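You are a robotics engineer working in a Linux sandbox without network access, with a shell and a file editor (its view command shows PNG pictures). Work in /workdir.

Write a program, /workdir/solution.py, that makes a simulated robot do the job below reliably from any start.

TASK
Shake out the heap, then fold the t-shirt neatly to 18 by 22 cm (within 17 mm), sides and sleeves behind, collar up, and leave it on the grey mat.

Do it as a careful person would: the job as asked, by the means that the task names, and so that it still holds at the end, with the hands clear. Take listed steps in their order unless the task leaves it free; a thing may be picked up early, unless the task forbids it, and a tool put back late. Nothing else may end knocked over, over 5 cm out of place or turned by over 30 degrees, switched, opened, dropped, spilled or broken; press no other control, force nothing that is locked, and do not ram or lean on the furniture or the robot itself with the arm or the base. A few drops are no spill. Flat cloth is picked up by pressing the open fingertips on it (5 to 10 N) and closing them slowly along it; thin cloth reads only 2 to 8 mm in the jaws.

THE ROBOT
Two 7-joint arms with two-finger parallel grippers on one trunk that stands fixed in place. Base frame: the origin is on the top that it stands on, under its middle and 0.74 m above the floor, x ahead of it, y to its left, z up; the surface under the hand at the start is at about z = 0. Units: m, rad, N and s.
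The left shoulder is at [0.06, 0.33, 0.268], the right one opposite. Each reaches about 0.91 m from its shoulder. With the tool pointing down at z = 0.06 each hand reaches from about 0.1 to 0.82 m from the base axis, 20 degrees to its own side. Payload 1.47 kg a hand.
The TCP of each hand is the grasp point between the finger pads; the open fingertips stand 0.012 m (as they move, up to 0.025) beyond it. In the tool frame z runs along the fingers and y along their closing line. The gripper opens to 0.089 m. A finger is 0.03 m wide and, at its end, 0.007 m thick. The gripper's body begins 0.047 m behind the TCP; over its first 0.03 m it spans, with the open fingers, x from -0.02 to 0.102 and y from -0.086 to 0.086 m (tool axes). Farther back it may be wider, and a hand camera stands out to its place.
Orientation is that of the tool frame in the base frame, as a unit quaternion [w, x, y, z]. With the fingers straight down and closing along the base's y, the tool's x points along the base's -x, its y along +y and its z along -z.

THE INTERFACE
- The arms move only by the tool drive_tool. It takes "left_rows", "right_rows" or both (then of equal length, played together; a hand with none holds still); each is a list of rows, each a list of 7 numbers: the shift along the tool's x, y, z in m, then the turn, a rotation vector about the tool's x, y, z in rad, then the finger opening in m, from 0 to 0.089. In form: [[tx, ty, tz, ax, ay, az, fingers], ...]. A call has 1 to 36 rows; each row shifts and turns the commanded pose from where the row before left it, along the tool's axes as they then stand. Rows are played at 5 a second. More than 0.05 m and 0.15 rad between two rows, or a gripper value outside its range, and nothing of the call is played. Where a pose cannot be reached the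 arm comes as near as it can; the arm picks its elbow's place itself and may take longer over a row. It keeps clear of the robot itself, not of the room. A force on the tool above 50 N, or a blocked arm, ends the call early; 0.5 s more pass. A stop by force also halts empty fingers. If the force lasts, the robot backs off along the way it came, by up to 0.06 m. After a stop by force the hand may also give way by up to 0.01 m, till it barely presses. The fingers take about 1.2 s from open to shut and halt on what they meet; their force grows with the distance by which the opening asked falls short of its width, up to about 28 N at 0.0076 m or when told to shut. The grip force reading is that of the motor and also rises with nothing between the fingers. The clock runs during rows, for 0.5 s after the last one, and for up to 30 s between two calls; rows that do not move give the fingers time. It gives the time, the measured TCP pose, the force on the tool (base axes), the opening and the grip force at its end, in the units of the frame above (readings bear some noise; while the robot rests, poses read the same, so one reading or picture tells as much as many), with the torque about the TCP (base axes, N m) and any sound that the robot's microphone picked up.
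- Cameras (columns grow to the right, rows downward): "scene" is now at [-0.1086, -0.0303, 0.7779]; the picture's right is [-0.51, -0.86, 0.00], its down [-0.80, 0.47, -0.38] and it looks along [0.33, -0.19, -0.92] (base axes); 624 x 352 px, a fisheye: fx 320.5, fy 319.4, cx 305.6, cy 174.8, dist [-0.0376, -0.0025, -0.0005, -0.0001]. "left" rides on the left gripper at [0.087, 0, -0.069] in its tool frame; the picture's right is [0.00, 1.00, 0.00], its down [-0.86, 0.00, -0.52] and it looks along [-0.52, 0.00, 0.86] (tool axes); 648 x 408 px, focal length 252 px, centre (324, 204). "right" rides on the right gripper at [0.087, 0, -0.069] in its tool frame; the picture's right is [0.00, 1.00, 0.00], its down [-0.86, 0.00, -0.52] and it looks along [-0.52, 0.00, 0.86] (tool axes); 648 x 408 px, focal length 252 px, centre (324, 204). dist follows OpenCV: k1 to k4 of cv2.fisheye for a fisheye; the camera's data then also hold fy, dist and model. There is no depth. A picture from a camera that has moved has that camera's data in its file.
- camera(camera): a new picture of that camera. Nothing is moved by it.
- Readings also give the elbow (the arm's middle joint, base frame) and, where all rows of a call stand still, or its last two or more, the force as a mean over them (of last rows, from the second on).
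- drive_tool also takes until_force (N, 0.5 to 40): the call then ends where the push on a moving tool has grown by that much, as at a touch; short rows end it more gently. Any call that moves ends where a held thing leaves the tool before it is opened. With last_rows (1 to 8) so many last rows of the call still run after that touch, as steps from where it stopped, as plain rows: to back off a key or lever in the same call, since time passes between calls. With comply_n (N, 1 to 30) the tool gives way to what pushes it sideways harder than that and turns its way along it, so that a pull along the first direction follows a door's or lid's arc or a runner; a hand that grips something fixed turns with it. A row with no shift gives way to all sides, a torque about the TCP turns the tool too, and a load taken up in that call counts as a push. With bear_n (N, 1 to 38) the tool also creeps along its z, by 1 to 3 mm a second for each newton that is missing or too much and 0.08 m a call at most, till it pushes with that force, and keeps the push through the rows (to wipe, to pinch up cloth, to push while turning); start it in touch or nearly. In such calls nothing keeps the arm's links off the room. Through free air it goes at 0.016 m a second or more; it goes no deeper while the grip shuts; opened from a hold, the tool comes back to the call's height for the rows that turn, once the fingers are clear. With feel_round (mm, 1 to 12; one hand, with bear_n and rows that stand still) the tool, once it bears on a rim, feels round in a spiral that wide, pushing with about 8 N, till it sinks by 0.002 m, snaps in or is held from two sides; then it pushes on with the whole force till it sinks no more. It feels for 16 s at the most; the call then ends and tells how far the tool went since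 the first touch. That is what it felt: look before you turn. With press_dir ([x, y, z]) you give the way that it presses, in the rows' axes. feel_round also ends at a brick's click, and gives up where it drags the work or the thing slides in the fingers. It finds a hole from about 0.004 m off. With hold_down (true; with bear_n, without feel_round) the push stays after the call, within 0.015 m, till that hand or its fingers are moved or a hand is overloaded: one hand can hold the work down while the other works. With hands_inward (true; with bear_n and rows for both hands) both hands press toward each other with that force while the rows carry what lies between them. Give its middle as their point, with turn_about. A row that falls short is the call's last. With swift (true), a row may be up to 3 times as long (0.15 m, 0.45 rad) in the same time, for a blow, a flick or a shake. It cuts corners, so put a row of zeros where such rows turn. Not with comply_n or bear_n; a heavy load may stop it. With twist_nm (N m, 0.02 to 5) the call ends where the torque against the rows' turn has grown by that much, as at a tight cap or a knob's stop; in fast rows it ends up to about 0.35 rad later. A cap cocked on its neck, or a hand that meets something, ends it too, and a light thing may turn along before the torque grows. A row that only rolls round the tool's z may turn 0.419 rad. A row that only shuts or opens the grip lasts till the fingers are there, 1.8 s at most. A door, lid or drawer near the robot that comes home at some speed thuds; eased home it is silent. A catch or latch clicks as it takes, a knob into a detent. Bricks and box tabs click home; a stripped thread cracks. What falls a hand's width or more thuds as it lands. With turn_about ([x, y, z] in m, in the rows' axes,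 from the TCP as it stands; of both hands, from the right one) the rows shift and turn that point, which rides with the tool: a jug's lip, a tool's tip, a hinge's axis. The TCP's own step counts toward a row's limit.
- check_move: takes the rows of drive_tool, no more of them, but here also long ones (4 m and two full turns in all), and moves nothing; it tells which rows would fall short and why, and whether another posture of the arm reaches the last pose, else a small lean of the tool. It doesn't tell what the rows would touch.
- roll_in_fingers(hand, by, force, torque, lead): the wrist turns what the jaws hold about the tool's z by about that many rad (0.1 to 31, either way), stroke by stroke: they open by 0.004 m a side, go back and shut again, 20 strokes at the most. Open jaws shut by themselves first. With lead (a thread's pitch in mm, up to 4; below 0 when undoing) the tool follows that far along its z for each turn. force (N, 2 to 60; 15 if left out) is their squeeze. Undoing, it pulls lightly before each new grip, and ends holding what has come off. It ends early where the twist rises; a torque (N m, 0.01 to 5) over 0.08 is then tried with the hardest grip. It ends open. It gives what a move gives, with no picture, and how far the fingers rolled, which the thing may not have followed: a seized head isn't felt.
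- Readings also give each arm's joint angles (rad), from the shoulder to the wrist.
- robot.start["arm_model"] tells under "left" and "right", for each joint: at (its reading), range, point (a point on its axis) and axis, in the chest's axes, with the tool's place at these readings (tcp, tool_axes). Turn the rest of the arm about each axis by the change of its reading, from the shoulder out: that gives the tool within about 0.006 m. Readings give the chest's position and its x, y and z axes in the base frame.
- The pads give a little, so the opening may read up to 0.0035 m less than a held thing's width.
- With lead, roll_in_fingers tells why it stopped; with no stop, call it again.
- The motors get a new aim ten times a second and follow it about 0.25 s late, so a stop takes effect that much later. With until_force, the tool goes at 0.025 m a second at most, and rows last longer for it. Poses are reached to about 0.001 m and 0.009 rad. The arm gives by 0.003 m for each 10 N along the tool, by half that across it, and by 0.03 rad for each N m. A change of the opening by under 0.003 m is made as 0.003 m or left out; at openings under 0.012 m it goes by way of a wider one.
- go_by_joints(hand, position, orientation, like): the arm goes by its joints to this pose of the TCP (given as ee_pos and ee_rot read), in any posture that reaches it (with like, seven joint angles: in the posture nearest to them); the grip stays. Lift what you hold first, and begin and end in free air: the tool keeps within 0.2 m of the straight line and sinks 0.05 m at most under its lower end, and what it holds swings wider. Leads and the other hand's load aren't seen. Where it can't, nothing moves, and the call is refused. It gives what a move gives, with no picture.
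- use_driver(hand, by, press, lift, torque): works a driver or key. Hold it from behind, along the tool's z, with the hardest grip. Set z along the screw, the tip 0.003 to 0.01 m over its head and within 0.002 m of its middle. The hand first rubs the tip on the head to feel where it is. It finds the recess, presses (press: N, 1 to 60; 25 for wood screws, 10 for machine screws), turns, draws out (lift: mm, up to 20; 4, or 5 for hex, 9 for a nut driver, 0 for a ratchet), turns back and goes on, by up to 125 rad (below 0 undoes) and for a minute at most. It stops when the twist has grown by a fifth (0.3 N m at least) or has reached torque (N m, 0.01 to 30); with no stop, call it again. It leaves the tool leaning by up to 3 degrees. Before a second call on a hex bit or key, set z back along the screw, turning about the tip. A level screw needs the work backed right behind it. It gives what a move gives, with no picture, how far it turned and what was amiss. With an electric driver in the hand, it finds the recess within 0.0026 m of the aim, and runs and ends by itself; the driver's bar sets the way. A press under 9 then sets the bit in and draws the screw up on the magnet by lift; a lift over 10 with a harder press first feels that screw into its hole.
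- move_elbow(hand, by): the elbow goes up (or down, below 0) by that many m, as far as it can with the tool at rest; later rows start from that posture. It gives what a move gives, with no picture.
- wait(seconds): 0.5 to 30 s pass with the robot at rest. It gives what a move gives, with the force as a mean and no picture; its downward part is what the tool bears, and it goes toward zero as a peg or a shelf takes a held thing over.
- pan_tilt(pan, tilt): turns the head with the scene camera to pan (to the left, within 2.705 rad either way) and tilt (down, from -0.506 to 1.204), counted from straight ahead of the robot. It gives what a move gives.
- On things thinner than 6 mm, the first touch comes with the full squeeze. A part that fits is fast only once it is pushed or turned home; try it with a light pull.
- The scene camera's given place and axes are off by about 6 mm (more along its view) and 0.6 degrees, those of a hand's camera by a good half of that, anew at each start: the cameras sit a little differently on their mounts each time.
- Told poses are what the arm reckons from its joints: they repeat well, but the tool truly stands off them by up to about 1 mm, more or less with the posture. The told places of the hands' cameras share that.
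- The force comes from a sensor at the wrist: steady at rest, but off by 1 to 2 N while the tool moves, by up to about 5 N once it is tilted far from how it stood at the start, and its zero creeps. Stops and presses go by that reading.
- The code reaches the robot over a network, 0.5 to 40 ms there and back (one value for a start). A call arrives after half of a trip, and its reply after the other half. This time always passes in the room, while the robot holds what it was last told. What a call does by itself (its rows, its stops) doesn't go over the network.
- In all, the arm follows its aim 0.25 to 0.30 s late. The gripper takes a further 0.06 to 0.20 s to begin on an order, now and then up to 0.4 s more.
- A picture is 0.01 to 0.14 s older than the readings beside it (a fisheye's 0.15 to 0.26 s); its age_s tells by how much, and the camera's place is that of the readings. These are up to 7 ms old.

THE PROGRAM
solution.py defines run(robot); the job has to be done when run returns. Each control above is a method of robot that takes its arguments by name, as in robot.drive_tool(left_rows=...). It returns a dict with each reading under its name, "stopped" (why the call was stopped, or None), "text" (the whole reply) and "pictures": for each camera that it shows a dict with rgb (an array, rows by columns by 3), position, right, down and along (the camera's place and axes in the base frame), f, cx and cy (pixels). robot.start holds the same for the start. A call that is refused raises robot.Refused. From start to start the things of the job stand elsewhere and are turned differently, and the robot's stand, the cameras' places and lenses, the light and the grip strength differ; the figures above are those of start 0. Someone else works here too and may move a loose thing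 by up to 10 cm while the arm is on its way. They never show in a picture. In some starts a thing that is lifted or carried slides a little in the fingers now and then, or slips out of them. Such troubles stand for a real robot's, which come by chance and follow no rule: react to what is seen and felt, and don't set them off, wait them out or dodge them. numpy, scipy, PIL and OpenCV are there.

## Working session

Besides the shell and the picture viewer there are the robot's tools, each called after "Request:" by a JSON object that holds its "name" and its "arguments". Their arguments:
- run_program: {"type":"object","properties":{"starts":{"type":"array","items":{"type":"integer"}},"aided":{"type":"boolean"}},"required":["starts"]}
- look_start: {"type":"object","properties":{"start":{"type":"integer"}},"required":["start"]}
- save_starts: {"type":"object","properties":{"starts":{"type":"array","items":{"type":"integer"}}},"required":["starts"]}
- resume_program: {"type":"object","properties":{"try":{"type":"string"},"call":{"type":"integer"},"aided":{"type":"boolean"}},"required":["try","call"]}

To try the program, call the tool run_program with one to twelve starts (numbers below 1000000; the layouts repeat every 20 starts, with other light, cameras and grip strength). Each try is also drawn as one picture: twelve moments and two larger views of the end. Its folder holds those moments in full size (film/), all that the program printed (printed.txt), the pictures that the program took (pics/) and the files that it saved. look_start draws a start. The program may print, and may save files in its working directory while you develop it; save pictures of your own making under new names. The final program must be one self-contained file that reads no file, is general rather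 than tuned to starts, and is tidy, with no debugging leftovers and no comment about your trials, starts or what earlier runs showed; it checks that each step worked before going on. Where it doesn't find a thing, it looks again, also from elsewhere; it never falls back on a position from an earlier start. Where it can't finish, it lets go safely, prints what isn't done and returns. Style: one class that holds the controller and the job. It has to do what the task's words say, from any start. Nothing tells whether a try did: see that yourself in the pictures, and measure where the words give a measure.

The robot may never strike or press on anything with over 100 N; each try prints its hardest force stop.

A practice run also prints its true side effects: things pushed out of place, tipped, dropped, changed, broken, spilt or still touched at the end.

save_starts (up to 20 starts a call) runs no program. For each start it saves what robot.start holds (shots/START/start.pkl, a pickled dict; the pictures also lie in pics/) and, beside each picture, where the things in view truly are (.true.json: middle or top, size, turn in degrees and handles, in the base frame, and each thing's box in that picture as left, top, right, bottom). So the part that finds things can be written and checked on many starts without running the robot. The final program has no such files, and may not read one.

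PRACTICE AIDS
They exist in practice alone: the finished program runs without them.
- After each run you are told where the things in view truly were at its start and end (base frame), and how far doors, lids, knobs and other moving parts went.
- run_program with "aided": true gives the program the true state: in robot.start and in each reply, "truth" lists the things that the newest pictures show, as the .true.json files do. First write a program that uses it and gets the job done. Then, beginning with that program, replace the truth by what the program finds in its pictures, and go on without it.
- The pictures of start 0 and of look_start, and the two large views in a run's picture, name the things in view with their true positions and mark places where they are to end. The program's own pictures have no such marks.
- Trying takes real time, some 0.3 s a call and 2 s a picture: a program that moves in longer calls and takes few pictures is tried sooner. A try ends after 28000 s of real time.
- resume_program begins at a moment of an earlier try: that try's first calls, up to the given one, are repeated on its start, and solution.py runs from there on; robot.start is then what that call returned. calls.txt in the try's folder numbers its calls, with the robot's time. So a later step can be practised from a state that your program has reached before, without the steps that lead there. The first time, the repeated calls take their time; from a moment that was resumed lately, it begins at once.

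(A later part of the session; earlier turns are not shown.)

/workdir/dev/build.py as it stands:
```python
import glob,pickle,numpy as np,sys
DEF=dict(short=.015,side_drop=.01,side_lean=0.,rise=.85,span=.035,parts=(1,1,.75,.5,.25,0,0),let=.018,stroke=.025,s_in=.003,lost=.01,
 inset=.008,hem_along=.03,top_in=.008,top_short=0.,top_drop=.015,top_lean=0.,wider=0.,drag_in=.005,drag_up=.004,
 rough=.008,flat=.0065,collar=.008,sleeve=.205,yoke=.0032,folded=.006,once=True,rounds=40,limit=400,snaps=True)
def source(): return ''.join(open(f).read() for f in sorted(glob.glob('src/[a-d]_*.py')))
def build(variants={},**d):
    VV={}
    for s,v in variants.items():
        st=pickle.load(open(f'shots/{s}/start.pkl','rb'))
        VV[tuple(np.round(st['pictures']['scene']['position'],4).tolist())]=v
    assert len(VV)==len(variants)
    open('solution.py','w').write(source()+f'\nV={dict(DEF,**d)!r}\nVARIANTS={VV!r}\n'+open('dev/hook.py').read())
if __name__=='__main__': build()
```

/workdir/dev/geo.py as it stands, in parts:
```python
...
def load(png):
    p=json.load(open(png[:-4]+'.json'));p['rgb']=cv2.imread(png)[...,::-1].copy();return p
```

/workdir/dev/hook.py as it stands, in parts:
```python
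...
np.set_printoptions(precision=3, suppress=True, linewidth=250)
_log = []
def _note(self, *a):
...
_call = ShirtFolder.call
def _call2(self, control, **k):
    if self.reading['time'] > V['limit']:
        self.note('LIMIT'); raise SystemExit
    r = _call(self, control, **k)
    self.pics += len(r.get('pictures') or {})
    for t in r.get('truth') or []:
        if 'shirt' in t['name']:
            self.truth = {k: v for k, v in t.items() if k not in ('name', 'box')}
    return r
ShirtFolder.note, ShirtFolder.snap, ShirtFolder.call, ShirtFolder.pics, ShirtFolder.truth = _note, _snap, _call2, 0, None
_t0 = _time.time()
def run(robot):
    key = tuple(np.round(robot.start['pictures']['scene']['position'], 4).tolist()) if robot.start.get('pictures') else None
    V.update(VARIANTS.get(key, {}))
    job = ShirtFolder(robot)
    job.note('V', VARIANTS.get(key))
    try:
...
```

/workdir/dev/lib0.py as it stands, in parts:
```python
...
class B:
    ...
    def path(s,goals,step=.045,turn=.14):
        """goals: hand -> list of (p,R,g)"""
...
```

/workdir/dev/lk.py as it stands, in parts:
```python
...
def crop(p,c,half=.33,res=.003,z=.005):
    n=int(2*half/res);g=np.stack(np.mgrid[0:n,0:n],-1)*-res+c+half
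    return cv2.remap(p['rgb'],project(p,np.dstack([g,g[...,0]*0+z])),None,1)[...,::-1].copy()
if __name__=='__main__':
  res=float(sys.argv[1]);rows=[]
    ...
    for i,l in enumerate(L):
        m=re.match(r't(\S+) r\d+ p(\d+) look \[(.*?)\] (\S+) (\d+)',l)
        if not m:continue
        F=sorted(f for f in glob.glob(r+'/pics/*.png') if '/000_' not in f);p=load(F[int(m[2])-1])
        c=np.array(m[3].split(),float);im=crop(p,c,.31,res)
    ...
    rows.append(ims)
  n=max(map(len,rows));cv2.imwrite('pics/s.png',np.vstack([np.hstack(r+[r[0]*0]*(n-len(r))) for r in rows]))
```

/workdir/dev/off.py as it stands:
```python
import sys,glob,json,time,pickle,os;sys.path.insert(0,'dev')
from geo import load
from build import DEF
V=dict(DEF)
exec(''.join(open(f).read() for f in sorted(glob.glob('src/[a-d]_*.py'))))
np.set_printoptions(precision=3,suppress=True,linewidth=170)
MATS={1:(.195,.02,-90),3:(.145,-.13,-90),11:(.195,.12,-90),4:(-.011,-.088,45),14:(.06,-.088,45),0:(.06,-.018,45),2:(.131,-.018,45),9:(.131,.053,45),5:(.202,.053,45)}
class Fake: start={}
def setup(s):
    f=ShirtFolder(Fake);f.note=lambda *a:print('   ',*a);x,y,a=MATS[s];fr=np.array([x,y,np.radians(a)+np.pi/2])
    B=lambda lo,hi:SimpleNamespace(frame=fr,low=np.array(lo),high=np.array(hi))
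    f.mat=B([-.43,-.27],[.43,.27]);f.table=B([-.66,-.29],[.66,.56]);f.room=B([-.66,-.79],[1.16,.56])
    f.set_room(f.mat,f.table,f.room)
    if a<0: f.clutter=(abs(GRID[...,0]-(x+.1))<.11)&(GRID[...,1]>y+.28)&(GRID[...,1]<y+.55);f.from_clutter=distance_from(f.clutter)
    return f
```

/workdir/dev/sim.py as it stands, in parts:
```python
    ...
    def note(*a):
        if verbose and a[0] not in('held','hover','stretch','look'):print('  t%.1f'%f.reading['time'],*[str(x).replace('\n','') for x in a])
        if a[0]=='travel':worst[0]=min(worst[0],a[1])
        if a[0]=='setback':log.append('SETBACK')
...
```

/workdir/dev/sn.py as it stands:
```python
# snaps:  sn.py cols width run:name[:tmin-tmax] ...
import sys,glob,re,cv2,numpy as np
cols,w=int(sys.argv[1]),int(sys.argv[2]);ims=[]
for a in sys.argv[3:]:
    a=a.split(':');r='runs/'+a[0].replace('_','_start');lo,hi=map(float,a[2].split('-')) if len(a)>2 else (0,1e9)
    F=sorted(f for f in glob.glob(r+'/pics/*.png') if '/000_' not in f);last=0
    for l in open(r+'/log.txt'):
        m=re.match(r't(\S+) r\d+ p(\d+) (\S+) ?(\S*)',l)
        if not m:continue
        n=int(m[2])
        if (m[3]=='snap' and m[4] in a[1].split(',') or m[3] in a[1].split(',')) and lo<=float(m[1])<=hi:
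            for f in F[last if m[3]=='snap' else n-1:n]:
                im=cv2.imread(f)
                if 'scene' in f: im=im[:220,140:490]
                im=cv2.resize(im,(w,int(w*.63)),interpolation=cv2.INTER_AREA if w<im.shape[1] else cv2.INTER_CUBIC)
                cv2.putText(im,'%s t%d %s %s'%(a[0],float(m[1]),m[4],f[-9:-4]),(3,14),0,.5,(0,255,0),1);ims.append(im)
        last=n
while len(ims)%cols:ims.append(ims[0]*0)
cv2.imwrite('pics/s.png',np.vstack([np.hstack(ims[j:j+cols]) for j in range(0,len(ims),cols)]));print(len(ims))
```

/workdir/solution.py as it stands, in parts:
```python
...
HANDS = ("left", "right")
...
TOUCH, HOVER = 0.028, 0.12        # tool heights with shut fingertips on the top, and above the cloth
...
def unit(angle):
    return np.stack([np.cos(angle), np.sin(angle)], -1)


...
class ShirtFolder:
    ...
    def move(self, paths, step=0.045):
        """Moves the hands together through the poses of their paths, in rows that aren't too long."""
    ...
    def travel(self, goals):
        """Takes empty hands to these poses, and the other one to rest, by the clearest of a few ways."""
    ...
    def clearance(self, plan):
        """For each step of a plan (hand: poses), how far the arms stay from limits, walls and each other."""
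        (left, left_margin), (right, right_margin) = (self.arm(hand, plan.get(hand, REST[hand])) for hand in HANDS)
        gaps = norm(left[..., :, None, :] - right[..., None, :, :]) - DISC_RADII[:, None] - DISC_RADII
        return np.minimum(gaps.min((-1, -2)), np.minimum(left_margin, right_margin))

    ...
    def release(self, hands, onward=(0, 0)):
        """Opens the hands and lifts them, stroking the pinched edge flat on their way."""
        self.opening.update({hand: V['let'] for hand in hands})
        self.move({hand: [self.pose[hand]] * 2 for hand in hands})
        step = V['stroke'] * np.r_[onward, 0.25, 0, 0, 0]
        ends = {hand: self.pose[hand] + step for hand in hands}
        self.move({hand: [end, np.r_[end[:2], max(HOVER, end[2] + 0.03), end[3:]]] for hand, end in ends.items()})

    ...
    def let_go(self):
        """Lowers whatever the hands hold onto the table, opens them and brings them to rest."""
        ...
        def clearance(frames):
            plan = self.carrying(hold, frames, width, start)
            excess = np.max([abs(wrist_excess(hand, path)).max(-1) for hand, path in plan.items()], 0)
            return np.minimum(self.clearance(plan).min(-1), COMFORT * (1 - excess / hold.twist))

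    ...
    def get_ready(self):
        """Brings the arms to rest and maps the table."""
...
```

View /workdir/runs/016_start5/film.png

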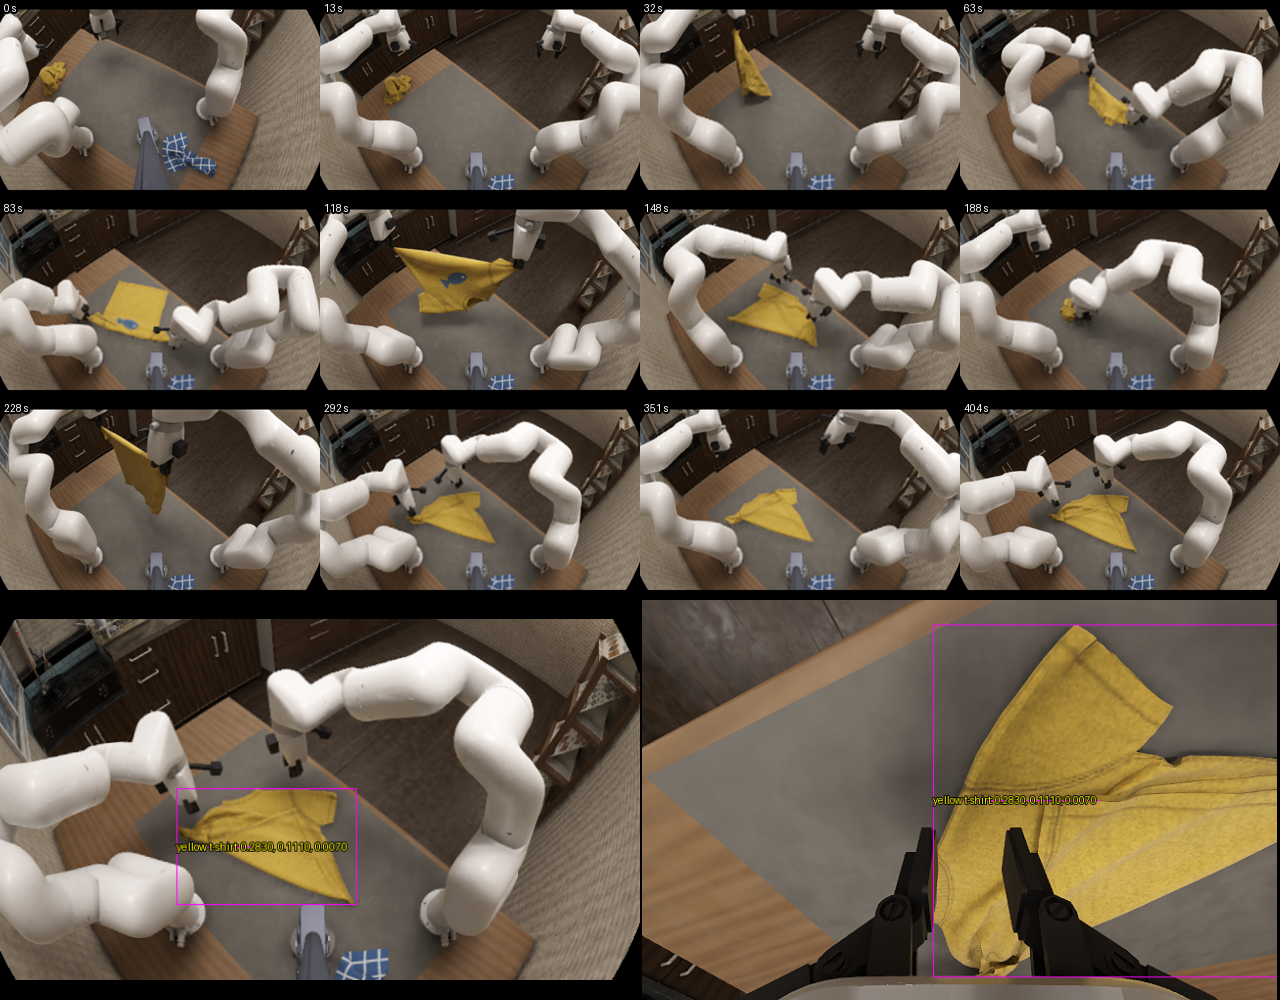

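```bash
cd /workdir && python3 - <<'E'
p='dev/hook.py';s=open(p).read()
s=s.replace("""    r = _call(self, control, **k)
""","""    try:
        r = _call(self, control, **k)
    finally:
        R = self.reading
        if control != 'camera':
            _trace.append('t%.1f %s n%d ' % (R['time'], control, len(k.get('left_rows') or k.get('right_rows') or [])) + ' | '.join(
                '%s %s el %s q %s f %s' % (h[0], np.array(R[h + '_ee_pos']), np.array(R[h + '_elbow']), np.round(R[h + '_joint angles'], 2), np.array(R[h + '_ft_force']))
                for h in HANDS if h + '_rows' in k or k.get('hand') == h) + ' :: ' + ' '.join(x for x in R.get('text', '').split('\\n') if not x.startswith(('left_', 'right_', 'time', 'chest', 'head')))[:400])
            open('trace.txt', 'w').write('\\n'.join(_trace) + '\\n')
""").replace("_log = []","_log = []; _trace = []")
open(p,'w').write(s)
E
cat > dev/e7.py <<'E'
import sys;sys.path.insert(0,'dev')
from build import build
build({5:dict(case=0),21:dict(case=1),2:dict(case=1)},case=0)
open('solution.py','a').write('''
def _exp(self):
    self.get_ready()
    A=np.array
    cases=[dict(left=A([.31,.371,.032,-.62,0,0]),right=A([.525,.209,.032,2.52,0,0])),dict(left=A([.31,.371,.032,-.62,0,0]),right=A([.525,.209,.032,-.62,0,0])),
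      dict(left=A([.261,.337,.03,-.887,0,0]),right=A([.443,.118,.03,-.887,0,0]))]
    for poses in cases:
        try:
            self.opening={h:.03 for h in HANDS}
            self.note('case',poses,self.clearance(poses),self.clearance({h:np.r_[p[:2],HOVER,p[3:]] for h,p in poses.items()}))
            self.travel({h:np.r_[p[:2],HOVER,p[3:]] for h,p in poses.items()})
            for z in (.09,.07,.05,.034,.05,.07,.09,.12,.2):
                self.move({h:[np.r_[p[:2],z,p[3:]]] for h,p in poses.items()})
            self.move({h:[p] for h,p in poses.items()})
            self.release(HANDS,unit(.93))
        except Setback as e:
            self.note('setback',e);self.let_go()
ShirtFolder.run=_exp
''')
E
python3 dev/e7.py
```

```text
(no output)
```

Request:
{"name": "run_program", "arguments": {"starts": [5], "aided": true}}

```text
start 5: the program ran to its end; ended at 97 s after 65 calls; force stops 0; side effects: none; picture: runs/017_start5/film.png
truly, at the start (base frame, m): grey mat top [0.202, 0.053, 0.0], turned 45.0 degrees; yellow t-shirt middle [0.478, 0.517, 0.032], its own corners (two of the hem, then the upper outer ends) [[0.407, 0.482, 0.001], [0.471, 0.517, 0.001], [0.56, 0.442, 0.001], [0.4, 0.568, 0.001]], the middle of its top edge [0.565, 0.525, 0.005], 20% lying open
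truly, at the end (base frame, m): grey mat top [0.202, 0.053, 0.0], turned 45.0 degrees; yellow t-shirt middle [0.478, 0.517, 0.032], its own corners (two of the hem, then the upper outer ends) [[0.407, 0.482, 0.001], [0.471, 0.517, 0.001], [0.56, 0.442, 0.001], [0.4, 0.568, 0.001]], the middle of its top edge [0.565, 0.525, 0.005], 20% lying open
t90.2 r117 p4 travel 0.0174 0.0149 t97.1 r124 p4 end
```

```bash
cd /workdir && grep -v travel runs/017_start5/log.txt | cut -c1-300 | tail -n +3; tail -n +7 runs/017_start5/trace.txt | sed 's/  */ /g; s/ f \[[^]]*\]//g; s/| r .* ::/::/' | cut -c1-420
```

```text
t16.5 r25 p4 case {'left': array([ 0.31 ,  0.371,  0.032, -0.62 ,  0.   ,  0.   ]), 'right': array([0.525, 0.209, 0.032, 2.52 , 0.   , 0.   ])} 0.0080 0.0212
t38.5 r56 p4 setback the left hand fell short
t48.4 r69 p4 case {'left': array([ 0.31 ,  0.371,  0.032, -0.62 ,  0.   ,  0.   ]), 'right': array([ 0.525,  0.209,  0.032, -0.62 ,  0.   ,  0.   ])} 0.0080 0.0212
t66.7 r90 p4 setback the left hand fell short
t75.6 r101 p4 case {'left': array([ 0.261,  0.337,  0.03 , -0.887,  0.   ,  0.   ]), 'right': array([ 0.443,  0.118,  0.03 , -0.887,  0.   ,  0.   ])} 0.0107 0.0165
t86.9 r112 p4 setback stopped in row 1 (left hand): the arm was blocked (forearm on something outside); the commanded pose is now the measured one
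t97.1 r124 p4 end
t18.3 drive_tool n5 l [0.431 0.21 0.379] el [-0.002 0.333 0.559] q [ 0.14 -0.39 0.1 2.01 0.11 1.4 -0.12] :: left joints allow a turn about the tool's z of: [3.142, -4.189] right joints allow a turn about the tool's z of: [3.142, -3.142]
t24.1 drive_tool n26 l [0.312 0.372 0.12 ] el [-0.073 0.339 0.534] q [-0. -0.64 -0.18 2.92 -0.14 0.85 -0.67] :: left joints allow a turn about the tool's z of: [3.142, -4.712] right joints allow a turn about the tool's z of: [4.887, -1.745]
t24.8 drive_tool n1 l [0.309 0.371 0.09 ] el [-0.047 0.34 0.546] q [ 0. -0.54 -0.2 2.97 -0.16 0.71 -0.68] :: left joints allow a turn about the tool's z of: [3.142, -4.538] right joints allow a turn about the tool's z of: [4.887, -1.745]
t26.4 drive_tool n1 l [0.31 0.371 0.07 ] el [-0.024 0.341 0.553] q [ 0. -0.46 -0.21 2.99 -0.16 0.61 -0.68] :: left joints allow a turn about the tool's z of: [2.967, -4.363] right joints allow a turn about the tool's z of: [4.887, -1.571]
t27.2 drive_tool n1 l [0.31 0.37 0.05] el [0.002 0.341 0.56 ] q [ 0. -0.37 -0.21 3. -0.16 0.5 -0.67] :: left joints allow a turn about the tool's z of: [2.967, -4.363] right joints allow a turn about the tool's z of: [4.887, -1.571]
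t28.2 drive_tool n1 l [0.31 0.372 0.034] el [0.027 0.342 0.564] q [ 0.01 -0.28 -0.22 3.01 -0.16 0.41 -0.68] :: left joints allow a turn about the tool's z of: [2.967, -4.189] right joints allow a turn about the tool's z of: [4.887, -1.571]
t29.8 drive_tool n1 l [0.311 0.371 0.051] el [0.003 0.341 0.56 ] q [ 0. -0.37 -0.21 3. -0.16 0.5 -0.67] :: left joints allow a turn about the tool's z of: [2.967, -4.363] right joints allow a turn about the tool's z of: [4.887, -1.571]
t30.7 drive_tool n1 l [0.31 0.371 0.07 ] el [-0.025 0.341 0.553] q [-0. -0.46 -0.2 2.99 -0.16 0.61 -0.67] :: left joints allow a turn about the tool's z of: [2.967, -4.363] right joints allow a turn about the tool's z of: [4.887, -1.571]
t31.6 drive_tool n1 l [0.31 0.37 0.091] el [-0.048 0.34 0.545] q [ 0. -0.55 -0.2 2.97 -0.16 0.72 -0.68] :: left joints allow a turn about the tool's z of: [3.142, -4.538] right joints allow a turn about the tool's z of: [4.887, -1.745]
t32.5 drive_tool n1 l [0.31 0.371 0.119] el [-0.073 0.34 0.534] q [ 0. -0.64 -0.19 2.92 -0.14 0.85 -0.68] :: left joints allow a turn about the tool's z of: [3.142, -4.712] right joints allow a turn about the tool's z of: [4.887, -1.745]
t33.6 drive_tool n2 l [0.31 0.371 0.201] el [-0.078 0.342 0.532] q [ 0.02 -0.66 -0.17 2.67 -0.1 1.25 -0.69] :: left joints allow a turn about the tool's z of: [3.665, -5.061] right joints allow a turn about the tool's z of: [4.887, -1.745]
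t35.9 drive_tool n4 l [0.309 0.371 0.032] el [0.031 0.342 0.564] q [ 0.02 -0.27 -0.23 3.01 -0.16 0.4 -0.68] :: left joints allow a turn about the tool's z of: [3.142, -4.189] right joints allow a turn about the tool's z of: [4.887, -1.571]
t37.7 drive_tool n2 l [0.311 0.371 0.032] el [0.032 0.342 0.564] q [ 0.02 -0.27 -0.23 3. -0.15 0.4 -0.68] :: left joints allow a turn about the tool's z of: [3.142, -4.189] right joints allow a turn about the tool's z of: [4.887, -1.571]
t38.5 drive_tool n4 l [0.325 0.39 0.039] el [0.039 0.344 0.565] q [ 0. -0.24 -0.27 2.95 -0.15 0.42 -0.75] :: right hand out of reach, approached as far as the arm can: row 1 (row 1: the arm is stretched; short by 0.013 m and 0.0 rad) left joints allow a turn about the tool's z of: [2.967, -4.363] right joints allow a turn about the tool's z of: [4.712, -1.396]
t40.0 drive_tool n3 l [0.325 0.39 0.039] el [0.04 0.343 0.565] q [-0. -0.24 -0.26 2.95 -0.17 0.43 -0.72] :: left joints allow a turn about the tool's z of: [2.967, -4.363] right joints allow a turn about the tool's z of: [4.887, -1.745]
t41.2 drive_tool n3 l [0.325 0.391 0.12 ] el [-0.051 0.34 0.544] q [-0.02 -0.56 -0.23 2.87 -0.16 0.82 -0.73] :: left joints allow a turn about the tool's z of: [3.142, -4.712] right joints allow a turn about the tool's z of: [4.887, -1.745]
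t44.0 drive_tool n11 l [0.395 0.377 0.206] el [-0.014 0.336 0.556] q [-0.01 -0.43 -0.12 2.52 -0.06 1.05 -0.41] :: left joints allow a turn about the tool's z of: [3.491, -4.538] right joints allow a turn about the tool's z of: [4.014, -2.269]
t46.7 drive_tool n11 l [0.469 0.35 0.3 ] el [0.043 0.332 0.565] q [-0.01 -0.24 -0.03 2.08 -0.01 1.3 -0.04] :: left joints allow a turn about the tool's z of: [3.142, -3.142] right joints allow a turn about the tool's z of: [3.142, -3.142]
t47.5 go_by_joints n0 l [0.47 0.35 0.3 ] el [0.043 0.332 0.565] q [-0.01 -0.24 -0.03 2.08 -0. 1.29 -0.04] :: 
t48.4 go_by_joints n0 r [ 0.47 -0.35 0.3 ] el [ 0.043 -0.331 0.565] q [-0.02 -0.23 -0.02 2.08 -0.01 1.3 -0.04] :: 
t50.4 drive_tool n7 l [0.396 0.363 0.216] el [-0.017 0.335 0.555] q [ 0. -0.44 -0.09 2.5 -0.04 1.09 -0.34] :: left joints allow a turn about the tool's z of: [3.665, -4.538] right joints allow a turn about the tool's z of: [2.443, -3.84]
t53.0 drive_tool n9 l [0.31 0.372 0.12 ] el [-0.074 0.34 0.534] q [ 0. -0.64 -0.19 2.92 -0.15 0.85 -0.67] :: left joints allow a turn about the tool's z of: [3.142, -4.712] right joints allow a turn about the tool's z of: [1.745, -4.887]
t54.6 drive_tool n1 l [0.31 0.371 0.09 ] el [-0.048 0.341 0.545] q [ 0. -0.55 -0.2 2.97 -0.16 0.72 -0.67] :: left joints allow a turn about the tool's z of: [3.142, -4.538] right joints allow a turn about the tool's z of: [1.745, -4.887]
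t55.5 drive_tool n1 l [0.31 0.37 0.07] el [-0.024 0.341 0.553] q [ 0.01 -0.46 -0.21 2.99 -0.16 0.61 -0.66] :: left joints allow a turn about the tool's z of: [3.142, -4.363] right joints allow a turn about the tool's z of: [1.745, -4.887]
t56.4 drive_tool n1 l [0.309 0.371 0.05 ] el [0.002 0.342 0.56 ] q [ 0.01 -0.37 -0.22 3. -0.17 0.5 -0.67] :: left joints allow a turn about the tool's z of: [2.967, -4.363] right joints allow a turn about the tool's z of: [1.571, -4.712]
t57.4 drive_tool n1 l [0.31 0.371 0.034] el [0.029 0.343 0.564] q [ 0.02 -0.28 -0.24 3. -0.15 0.42 -0.68] :: left joints allow a turn about the tool's z of: [2.967, -4.189] right joints allow a turn about the tool's z of: [1.571, -4.712]
t58.1 drive_tool n1 l [0.311 0.37 0.051] el [0.002 0.342 0.56 ] q [ 0.01 -0.37 -0.22 3. -0.16 0.51 -0.68] :: left joints allow a turn about the tool's z of: [2.967, -4.363] right joints allow a turn about the tool's z of: [1.571, -4.712]
t59.7 drive_tool n1 l [0.309 0.371 0.07 ] el [-0.025 0.342 0.553] q [ 0. -0.46 -0.22 2.99 -0.16 0.61 -0.67] :: left joints allow a turn about the tool's z of: [2.967, -4.363] right joints allow a turn about the tool's z of: [1.745, -4.887]
t60.7 drive_tool n1 l [0.311 0.371 0.09 ] el [-0.046 0.341 0.546] q [ 0. -0.54 -0.21 2.96 -0.16 0.72 -0.67] :: left joints allow a turn about the tool's z of: [3.142, -4.538] right joints allow a turn about the tool's z of: [1.745, -4.887]
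t61.6 drive_tool n1 l [0.31 0.37 0.119] el [-0.073 0.341 0.534] q [ 0.01 -0.64 -0.19 2.92 -0.15 0.86 -0.67] :: left joints allow a turn about the tool's z of: [3.142, -4.712] right joints allow a turn about the tool's z of: [1.745, -4.887]
t62.8 drive_tool n2 l [0.31 0.372 0.2 ] el [-0.079 0.343 0.531] q [ 0.03 -0.66 -0.17 2.67 -0.1 1.24 -0.68] :: left joints allow a turn about the tool's z of: [3.491, -5.061] right joints allow a turn about the tool's z of: [1.571, -4.887]
t64.1 drive_tool n4 l [0.31 0.371 0.032] el [0.03 0.343 0.564] q [ 0.02 -0.27 -0.24 3.01 -0.16 0.4 -0.68] :: left joints allow a turn about the tool's z of: [2.967, -4.189] right joints allow a turn about the tool's z of: [1.571, -4.712]
t65.1 drive_tool n2 l [0.311 0.371 0.032] el [0.031 0.343 0.564] q [ 0.02 -0.27 -0.24 3. -0.16 0.4 -0.68] :: left joints allow a turn about the tool's z of: [2.967, -4.189] right joints allow a turn about the tool's z of: [1.571, -4.712]
t66.7 drive_tool n4 l [0.325 0.392 0.038] el [0.04 0.345 0.565] q [ 0.01 -0.24 -0.28 2.95 -0.15 0.43 -0.74] :: right hand out of reach, approached as far as the arm can: row 1 (row 1: the arm is stretched; short by 0.013 m and 0.0 rad) left joints allow a turn about the tool's z of: [2.967, -4.363] right joints allow a turn about the tool's z of: [1.571, -4.538]
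t68.2 drive_tool n3 l [0.325 0.392 0.038] el [0.04 0.345 0.565] q [ 0.01 -0.24 -0.28 2.95 -0.15 0.43 -0.74] :: left joints allow a turn about the tool's z of: [2.967, -4.363] right joints allow a turn about the tool's z of: [1.745, -4.887]
t69.4 drive_tool n3 l [0.324 0.391 0.121] el [-0.052 0.34 0.544] q [-0.02 -0.56 -0.23 2.87 -0.17 0.83 -0.71] :: left joints allow a turn about the tool's z of: [3.142, -4.712] right joints allow a turn about the tool's z of: [1.745, -4.887]
t71.8 drive_tool n8 l [0.394 0.377 0.203] el [-0.015 0.337 0.556] q [ 0. -0.43 -0.13 2.53 -0.06 1.04 -0.42] :: left joints allow a turn about the tool's z of: [3.491, -4.538] right joints allow a turn about the tool's z of: [2.269, -4.363]
t74.0 drive_tool n8 l [0.47 0.35 0.299] el [0.045 0.332 0.565] q [-0.01 -0.23 -0.04 2.08 -0.01 1.3 -0.04] :: left joints allow a turn about the tool's z of: [3.142, -3.142] right joints allow a turn about the tool's z of: [3.142, -3.142]
t74.8 go_by_joints n0 l [0.47 0.349 0.3 ] el [0.044 0.332 0.565] q [-0.01 -0.23 -0.04 2.07 -0.01 1.3 -0.04] :: 
t75.6 go_by_joints n0 r [ 0.47 -0.35 0.3 ] el [ 0.044 -0.333 0.565] q [ 0.02 -0.23 -0.06 2.08 -0.02 1.3 -0.04] :: 
t78.0 drive_tool n5 l [0.383 0.344 0.225] el [-0.035 0.338 0.55 ] q [ 0.04 -0.5 -0.08 2.52 -0.04 1.12 -0.38] :: left joints allow a turn about the tool's z of: [3.84, -4.712] right joints allow a turn about the tool's z of: [2.269, -3.665]
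t80.3 drive_tool n8 l [0.261 0.337 0.12 ] el [-0.074 0.357 0.533] q [ 0.13 -0.65 -0.18 2.9 -0.11 1.11 -0.83] :: left joints allow a turn about the tool's z of: [3.316, -5.061] right joints allow a turn about the tool's z of: [1.396, -5.411]
t81.9 drive_tool n1 l [0.26 0.336 0.091] el [-0.071 0.356 0.534] q [ 0.12 -0.64 -0.18 2.99 -0.13 0.95 -0.82] :: left joints allow a turn about the tool's z of: [2.967, -4.712] right joints allow a turn about the tool's z of: [1.745, -5.411]
t82.7 drive_tool n1 l [0.262 0.337 0.069] el [-0.081 0.353 0.529] q [ 0.09 -0.67 -0.19 3.1 -0.17 0.77 -0.82] :: left joints allow a turn about the tool's z of: [2.967, -3.491] right joints allow a turn about the tool's z of: [1.745, -5.411]
t83.6 drive_tool n1 l [0.261 0.337 0.05 ] el [-0.076 0.39 0.526] q [ 0.26 -0.67 -0.48 3.16 -0.51 0.66 -0.61] :: left joints allow a turn about the tool's z of: [2.793, -3.665] right joints allow a turn about the tool's z of: [1.745, -5.411]
t84.3 drive_tool n1 l [0.261 0.338 0.034] el [-0.05 0.402 0.535] q [ 0.34 -0.59 -0.65 3.16 -0.65 0.57 -0.54] :: left joints allow a turn about the tool's z of: [2.793, -3.665] right joints allow a turn about the tool's z of: [1.745, -5.411]
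t85.1 drive_tool n1 l [0.261 0.336 0.05 ] el [-0.079 0.41 0.519] q [ 0.33 -0.71 -0.61 3.15 -0.62 0.7 -0.55] :: left joints allow a turn about the tool's z of: [2.793, -3.665] right joints allow a turn about the tool's z of: [1.745, -5.411]
t86.9 drive_tool n1 l [0.261 0.34 0.062] el [-0.082 0.402 0.52 ] q [ 0.31 -0.71 -0.52 3.11 -0.49 0.78 -0.61] :: left joints allow a turn about the tool's z of: [2.967, -4.189] right joints allow a turn about the tool's z of: [1.745, -5.411] the left forearm leant on something, up to 48 N hardest press of base, trunk or arm so far: 47 N stops so far: 1 stopped in row 1 (left hand): the arm was blocked (forearm on some
t87.9 drive_tool n2 l [0.26 0.34 0.062] el [-0.087 0.402 0.517] q [ 0.3 -0.73 -0.53 3.12 -0.5 0.78 -0.62] :: left joints allow a turn about the tool's z of: [2.793, -4.189] right joints allow a turn about the tool's z of: [1.745, -5.411] hardest press of base, trunk or arm so far: 47 N stops so far: 1
t89.1 drive_tool n3 l [0.26 0.339 0.12 ] el [-0.073 0.415 0.52 ] q [ 0.42 -0.71 -0.48 2.89 -0.32 1.16 -0.64] :: left joints allow a turn about the tool's z of: [3.316, -5.061] right joints allow a turn about the tool's z of: [1.396, -5.411] hardest press of base, trunk or arm so far: 47 N stops so far: 1
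t90.2 go_by_joints n0 l [0.261 0.34 0.12 ] el [-0.072 0.354 0.534] q [ 0.12 -0.64 -0.18 2.89 -0.11 1.12 -0.84] :: hardest press of base, trunk or arm so far: 47 N stops so far: 1
t93.0 drive_tool n7 l [0.365 0.345 0.21 ] el [-0.051 0.339 0.544] q [ 0.04 -0.56 -0.08 2.6 -0.04 1.1 -0.45] :: left joints allow a turn about the tool's z of: [3.665, -4.712] right joints allow a turn about the tool's z of: [2.094, -4.014] hardest press of base, trunk or arm so far: 47 N stops so far: 1
t94.8 drive_tool n6 l [0.47 0.349 0.299] el [0.045 0.331 0.565] q [-0.02 -0.23 -0.02 2.08 -0. 1.3 -0.04] :: left joints allow a turn about the tool's z of: [3.142, -3.142] right joints allow a turn about the tool's z of: [3.142, -3.142] hardest press of base, trunk or arm so far: 47 N stops so far: 1
t95.5 go_by_joints n0 l [0.47 0.35 0.3 ] el [0.044 0.331 0.565] q [-0.02 -0.23 -0.02 2.08 -0.01 1.3 -0.04] :: hardest press of base, trunk or arm so far: 47 N stops so far: 1
t97.1 go_by_joints n0 r [ 0.47 -0.35 0.3 ] el [ 0.043 -0.332 0.565] q [-0.01 -0.23 -0.04 2.08 -0.01 1.3 -0.04] :: hardest press of base, trunk or arm so far: 47 N stops so far: 1
```

```bash
cd /workdir && cat > dev/fl.py <<'E'
# fl.py cols res half run:t,t,...   rectified looks
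import sys;A=sys.argv[1:];sys.argv=sys.argv[:1]
exec(open('dev/lk.py').read().split("if __name__")[0])
def looks(r):
    F=sorted(f for f in glob.glob(r+'/pics/*.png') if '/000_' not in f)
    for l in open(r+'/log.txt'):
        m=re.match(r't(\S+) r\d+ p(\d+) look \[(.*?)\] (\S+) (\d+)',l)
        if m:yield float(m[1]),F[int(m[2])-1],np.array(m[3].split(),float),l
if __name__=='__main__':
    cols,res,half=int(A[0]),float(A[1]),float(A[2]);ims=[]
    for a in A[3:]:
        r,ts=a.split(':');ts=[int(t) for t in ts.split(',')]
        for t,f,c,l in looks('runs/'+r.replace('_','_start')):
            if int(t) in ts:
                im=crop(load(f),c,half,res);cv2.putText(im,'%s t%d'%(r,t),(3,14),0,.5,(0,255,0),1);ims.append(im)
    while len(ims)%cols:ims.append(ims[0]*0)
    cv2.imwrite('pics/s.png',np.vstack([np.hstack(ims[j:j+cols]) for j in range(0,len(ims),cols)]))
E
python3 dev/fl.py 5 .00135 .27 016_2:177,204,224,250,276 016_7:230,260,288,319 016_12:389 016_19:299,339,362,384 016_11:348; grep -h -A1 'look' runs/016_start{2,7}/log.txt | grep -B1 final | sed 's/  */ /g'
```

```text
t276.4 r2215 p47 look [0.319 0.008] 0.0363 938 True TRUTH {'centre': [0.328, 0.014, 0.016], 'corners': [[0.35, 0.132, 0.008], [0.187, 0.025, 0.013], [0.284, -0.12, 0.004], [0.453, -0.018, 0.013]], 'top_z': 0.045, 'own_corners': [[0.251, -0.063, 0.012], [0.223, -0.021, 0.013], [0.296, 0.034, 0.015], [0.353, 0.035, 0.021]], 'lies_open': 0.26, 'neck': [0.247, -0.054, 0.03]}
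t276.4 r2215 p47 final 0.1824 0.2094 0.9508 938 0.0513
--
t319.1 r2400 p46 look [0.297 0.032] 0.0366 843 True TRUTH {'centre': [0.308, 0.03, 0.015], 'corners': [[0.221, -0.068, 0.013], [0.413, -0.039, 0.009], [0.386, 0.133, 0.011], [0.198, 0.106, 0.02]], 'top_z': 0.038, 'own_corners': [[0.217, 0.0, 0.01], [0.229, 0.017, 0.011], [0.295, 0.077, 0.018], [0.335, 0.041, 0.012]], 'lies_open': 0.26, 'neck': [0.193, 0.023, 0.007]}
t319.1 r2400 p46 final 0.1825 0.2143 0.9369 843 0.0700
```

View /workdir/pics/s.png

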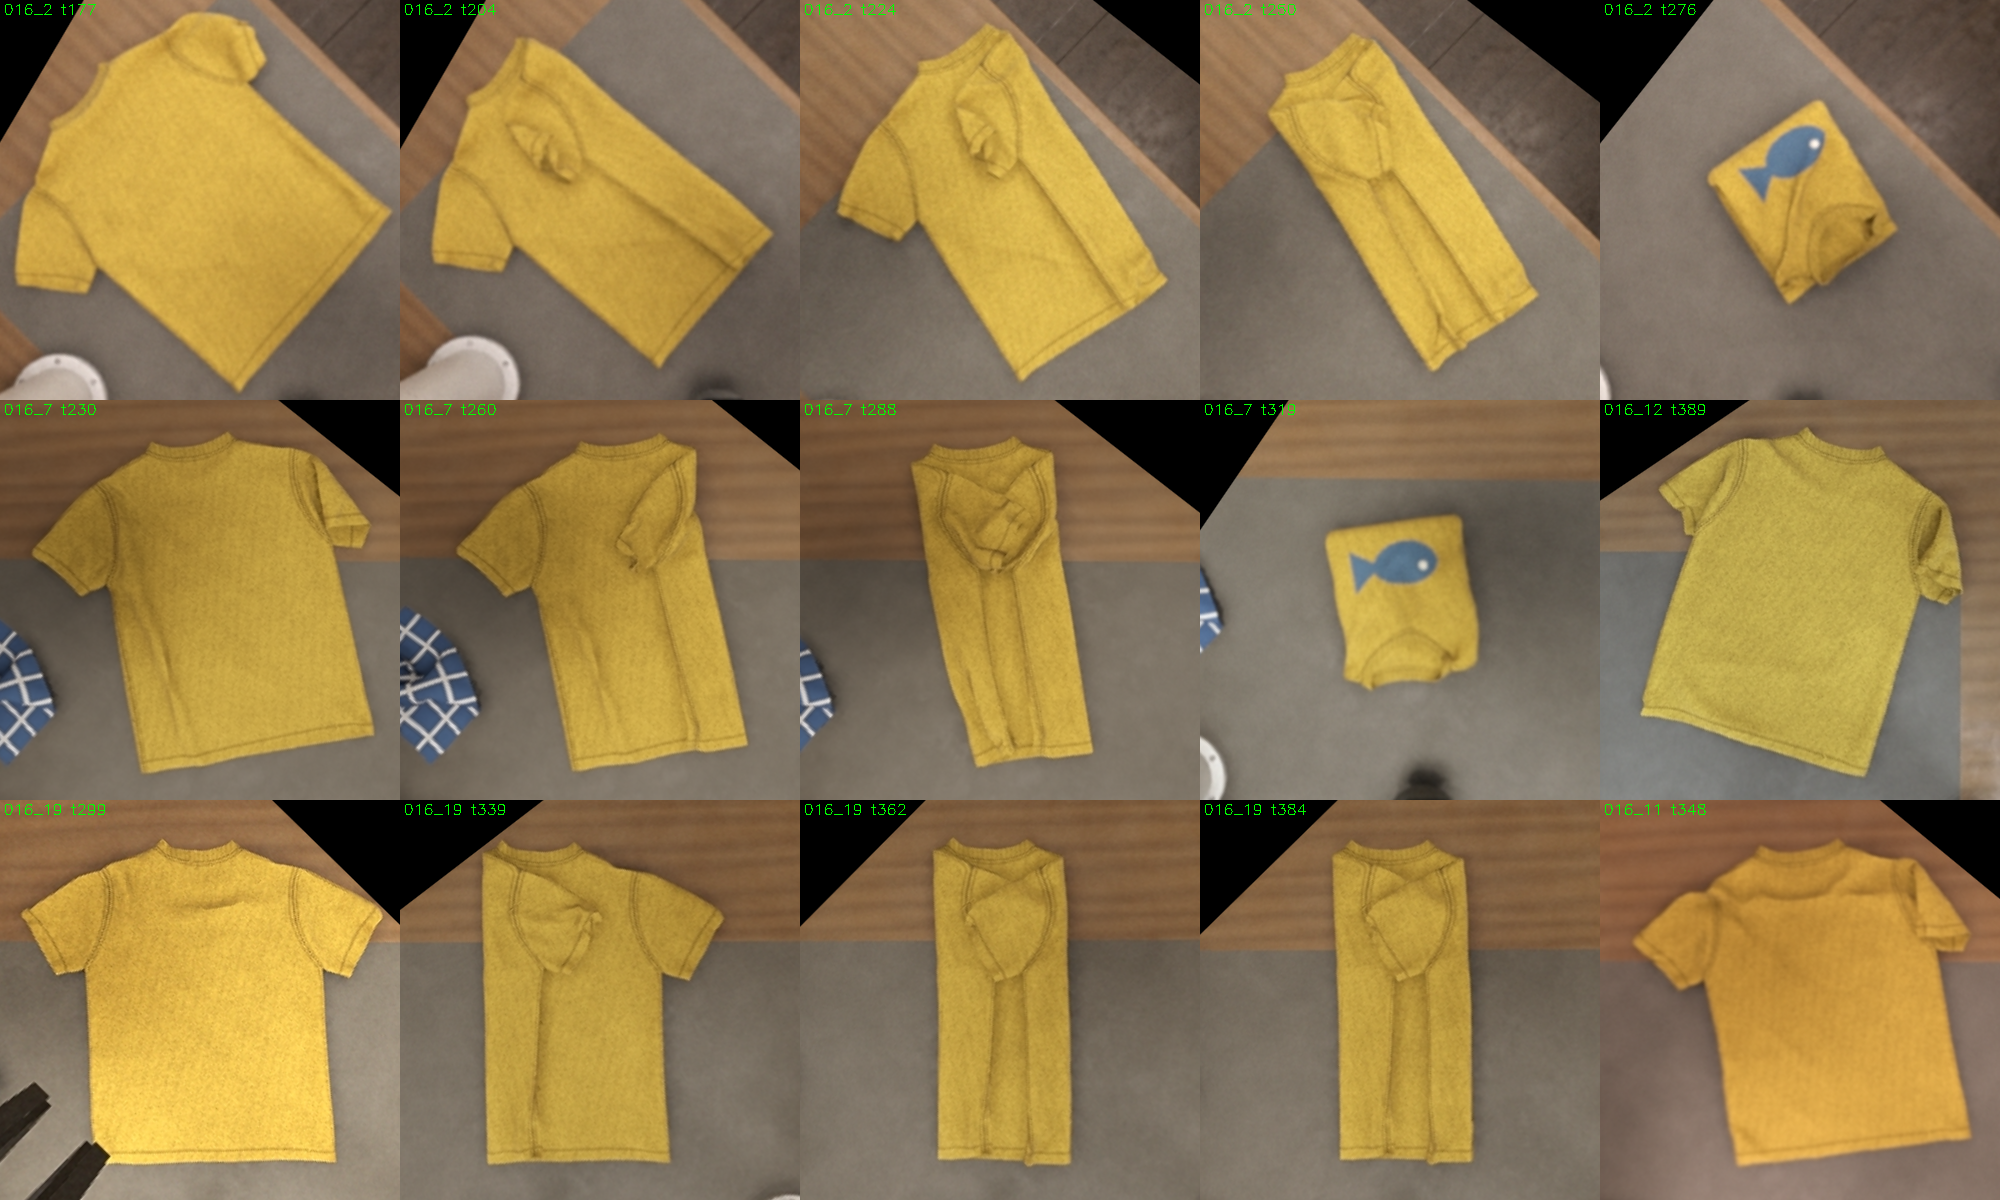

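```bash
cd /workdir && python3 dev/sn.py 6 330 016_19:hover,pinched,carried:360-400 016_2:hover,pinched,carried:250-276 016_7:hover,pinched,carried:288-319; awk '{t=substr($1,2)+0} t>=362' runs/016_start19/log.txt | sed 's/TRUTH.*//; s/  */ /g' | cut -c1-330;  awk '{t=substr($1,2)+0} t>=250 && t<277' runs/016_start2/log.txt | grep -E 'held|half|hover' | sed 's/TRUTH.*//; s/  */ /g' | cut -c1-330; awk '{t=substr($1,2)+0} t>=288 && t<319' runs/016_start7/log.txt | grep -E 'held|half|hover' | sed 's/TRUTH.*//; s/  */ /g' | cut -c1-330
```

```text
18
t362.1 r2822 p50 look [ 0.387 -0.007] 0.0731 0 True 
t362.1 r2822 p50 refit [ 0.172 -0.012 0.021] 0.0035 [np.float64(-0.08700000000000001), np.float64(0.089)]
t362.1 r2823 p50 margins {1: 0.015, -1: 0.031, 0: 0.021}
t362.1 r2823 p50 half [[ 0.069 0.406] [-0.067 0.422]] 0.0050
t362.1 r2823 p50 carry {'right': array([[ 0.579, -0.073, 0.028, -1.55 , 0. , 0. ], [ 0.217, -0.08 , 0.043, -1.55 , 0. , 0. ]]), 'left': array([[0.592, 0.063, 0.028, 1.592, 0. , 0. ], [0.198, 0.055, 0.043, 1.592, 0. , 0. ]])} 0.0248
t362.1 r2823 p50 travel 0.0269 0.0180
t367.4 r2830 p51 hover right [-0.002 -0.012] 0.0097 0.0961
t367.4 r2831 p52 hover left [-0.004 -0.008] 0.0120 0.0675
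t372.0 r2886 p52 held [('r', 0.0, array([ 0.578, -0.084, 0.027]), [-1.3, -0.1, 6.3]), ('l', 0.0016, array([0.589, 0.055, 0.029]), [-2.1, 0.2, 5.8])]
t372.0 r2886 p52 setback the right hand holds no cloth
t374.3 r2921 p52 travel 0.0711 0.0180
t380.8 r2932 p52 travel 0.1450 0.0180
t384.3 r2938 p53 look [ 0.399 -0.007] 0.0732 0 True 
t384.3 r2938 p53 refit [ 0.185 -0.015 0.029] 0.0033 [np.float64(-0.088), np.float64(0.0895)]
t384.3 r2938 p53 margins {1: -0.005, -1: 0.029, 0: 0.021}
t384.3 r2938 p53 half [[ 0.069 0.401] [-0.067 0.421]] 0.0040
t384.3 r2938 p53 carry {'right': array([[ 0.587, -0.073, 0.028, -1.542, 0. , 0. ], [ 0.234, -0.083, 0.043, -1.542, 0. , 0. ]]), 'left': array([[0.604, 0.064, 0.028, 1.6 , 0. , 0. ], [0.21 , 0.053, 0.043, 1.6 , 0. , 0. ]])} 0.0248
t384.3 r2938 p53 travel 0.0275 0.0180
t388.8 r2946 p54 hover right [ 0. -0.012] 0.0129 0.1043
t388.8 r2947 p55 hover left [-0.002 -0.006] 0.0108 0.0561
t398.2 r3127 p55 held [('r', 0.0, array([ 0.587, -0.084, 0.028]), [-0.9, 0.1, 6.1]), ('l', 0.0016, array([0.601, 0.057, 0.029]), [-1.1, 0.1, 5.9])]
t398.2 r3127 p55 setback the right hand holds no cloth
t400.4 r3164 p55 travel 0.0593 0.0180
t400.4 r3164 p55 LIMIT
t400.4 r3164 p55 end
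t250.5 r2029 p40 half [[ 0.069 0.415] [-0.067 0.403]] 0.0010
t256.4 r2038 p41 hover right [-0.004 0.004] 0.0206 0.0597
t256.4 r2039 p42 hover left [-0.006 0.006] 0.0119 0.0582
t262.4 r2105 p42 held [('r', 0.002, array([0.617, 0.114, 0.029]), [-0.3, 0.1, 5.6]), ('l', 0.002, array([0.531, 0.223, 0.029]), [-1.5, -0.8, 7.3])]
t267.9 r2171 p44 held [('r', 0.002, array([ 0.288, -0.094, 0.042]), [0.0, 0.5, 0.6]), ('l', 0.002, array([0.222, 0.029, 0.041]), [-0.1, 0.1, 0.7])]
t288.4 r2155 p39 half [[ 0.069 0.406] [-0.068 0.416]] 0.0030
t293.6 r2164 p40 hover right [-0.002 0.006] 0.0140 0.0527
t293.6 r2165 p41 hover left [-0.008 0. ] 0.0054 0.0642
t303.5 r2276 p41 held [('r', 0.0037, array([0.614, 0.025, 0.027]), [-1.1, -0.3, 5.4]), ('l', 0.0022, array([0.595, 0.153, 0.028]), [-0.4, -0.4, 6.0])]
t309.7 r2352 p43 held [('r', 0.003, array([ 0.248, -0.034, 0.039]), [-0.5, 0.5, 2.3]), ('l', 0.0019, array([0.213, 0.095, 0.042]), [-0.5, -0.4, 1.6])]
```

View /workdir/pics/s.png

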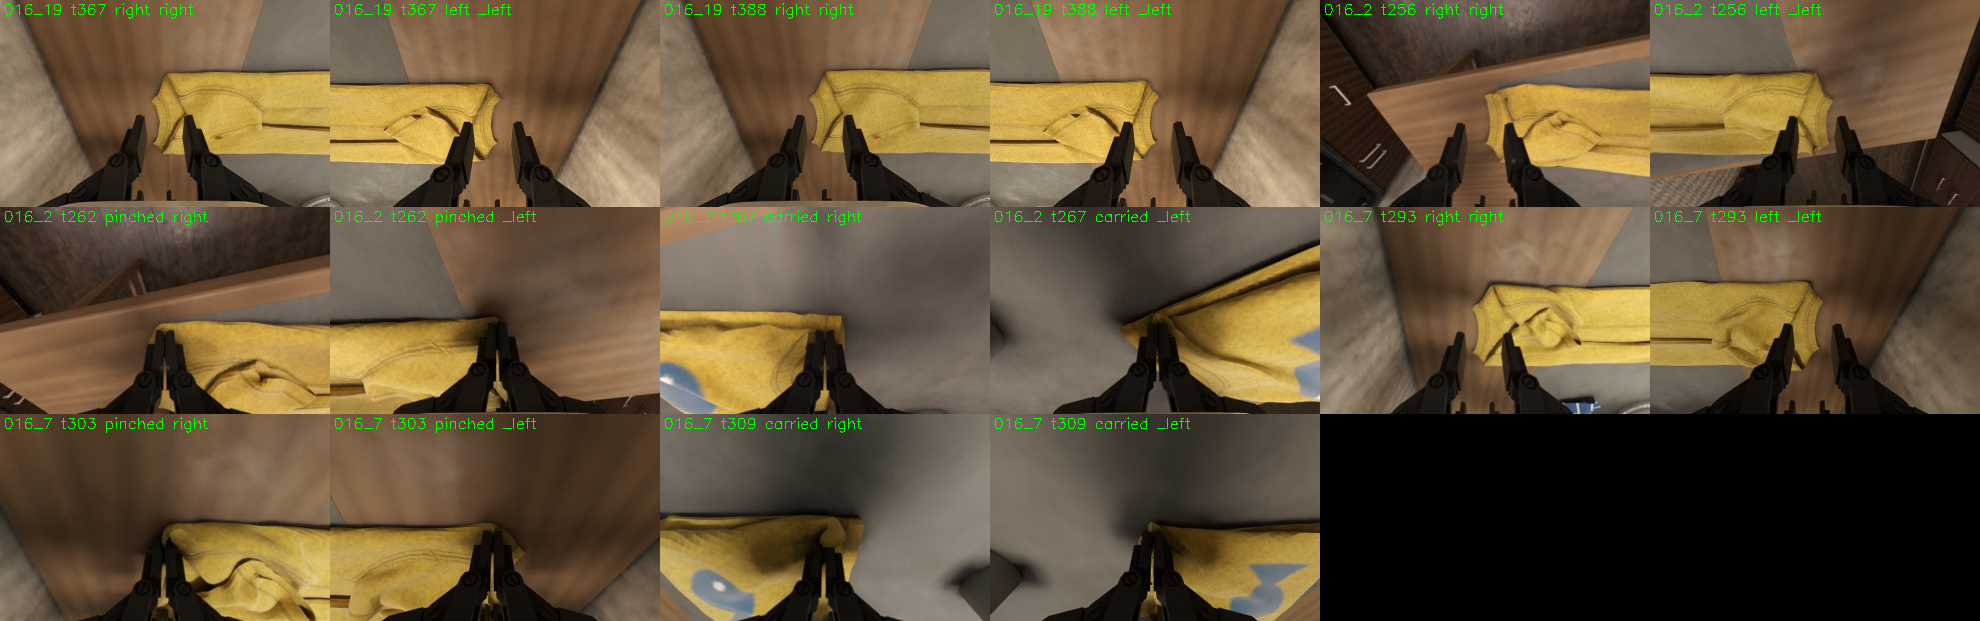

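```bash
cd /workdir && python3 dev/sn.py 6 330 016_4:hang:125-336 016_0:hang:119-354 016_19:hang:49-299 016_11:hang:193-400 016_7:hang:50-230; for r in 0 1 2 3 4 5 7 9 11 12 14 19; do echo -n "$r: "; awk '$4=="stretch"{w=$5;f=$6} $4=="look"&&w{printf "t%d w%.3f f%.1f | ",substr($1,2),w,f;w=0}' runs/016_start$r/log.txt; echo; done
```

```text
24
0: t82 w0.532 f1.8 | t157 w0.541 f1.4 | t191 w0.530 f1.3 | t257 w0.280 f0.3 | t288 w0.543 f1.8 | t354 w0.280 f0.3 | 
1: t88 w0.526 f1.2 | t158 w0.506 f2.6 | t196 w0.510 f2.0 | t229 w0.506 f2.3 | t264 w0.522 f1.2 | 
2: t85 w0.517 f2.6 | t122 w0.527 f1.7 | t177 w0.304 f1.1 | t370 w0.506 f2.0 | 
3: t111 w0.506 f3.0 | t148 w0.487 f2.6 | t186 w0.473 f2.3 | t227 w0.505 f2.0 | t305 w0.519 f2.1 | t341 w0.439 f2.7 | 
4: t87 w0.522 f0.8 | t160 w0.526 f0.9 | t209 w0.541 f1.0 | t275 w0.280 f0.2 | t336 w0.543 f1.6 | t399 w0.280 f0.1 | 
5: t86 w0.511 f2.4 | t131 w0.528 f1.5 | t240 w0.432 f2.2 | t278 w0.529 f0.6 | t388 w0.522 f0.9 | 
7: t85 w0.531 f1.1 | t121 w0.526 f0.9 | t192 w0.522 f0.7 | t230 w0.280 f0.5 | 
9: t93 w0.518 f2.1 | t136 w0.529 f1.2 | t213 w0.517 f2.2 | t285 w0.280 f0.4 | t350 w0.280 f0.4 | 
11: t86 w0.499 f2.5 | t120 w0.515 f2.6 | t162 w0.518 f3.1 | t193 w0.539 f1.8 | t233 w0.280 f0.2 | t274 w0.529 f1.8 | t307 w0.529 f0.4 | t348 w0.280 f0.0 | t386 w0.280 f0.1 | 
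12: t89 w0.523 f2.4 | t130 w0.505 f2.3 | t163 w0.519 f3.0 | t247 w0.521 f2.7 | t282 w0.517 f2.7 | t316 w0.517 f2.7 | t355 w0.524 f1.5 | t389 w0.280 f0.2 | 
14: t88 w0.492 f2.1 | t134 w0.507 f2.0 | t204 w0.280 f0.1 | t243 w0.494 f2.2 | t280 w0.516 f2.0 | t327 w0.530 f2.1 | t390 w0.280 f0.3 | 
19: t85 w0.524 f1.5 | t115 w0.522 f0.8 | t184 w0.493 f2.1 | t216 w0.520 f0.8 | t255 w0.538 f1.5 | t299 w0.280 f0.0 | 
```

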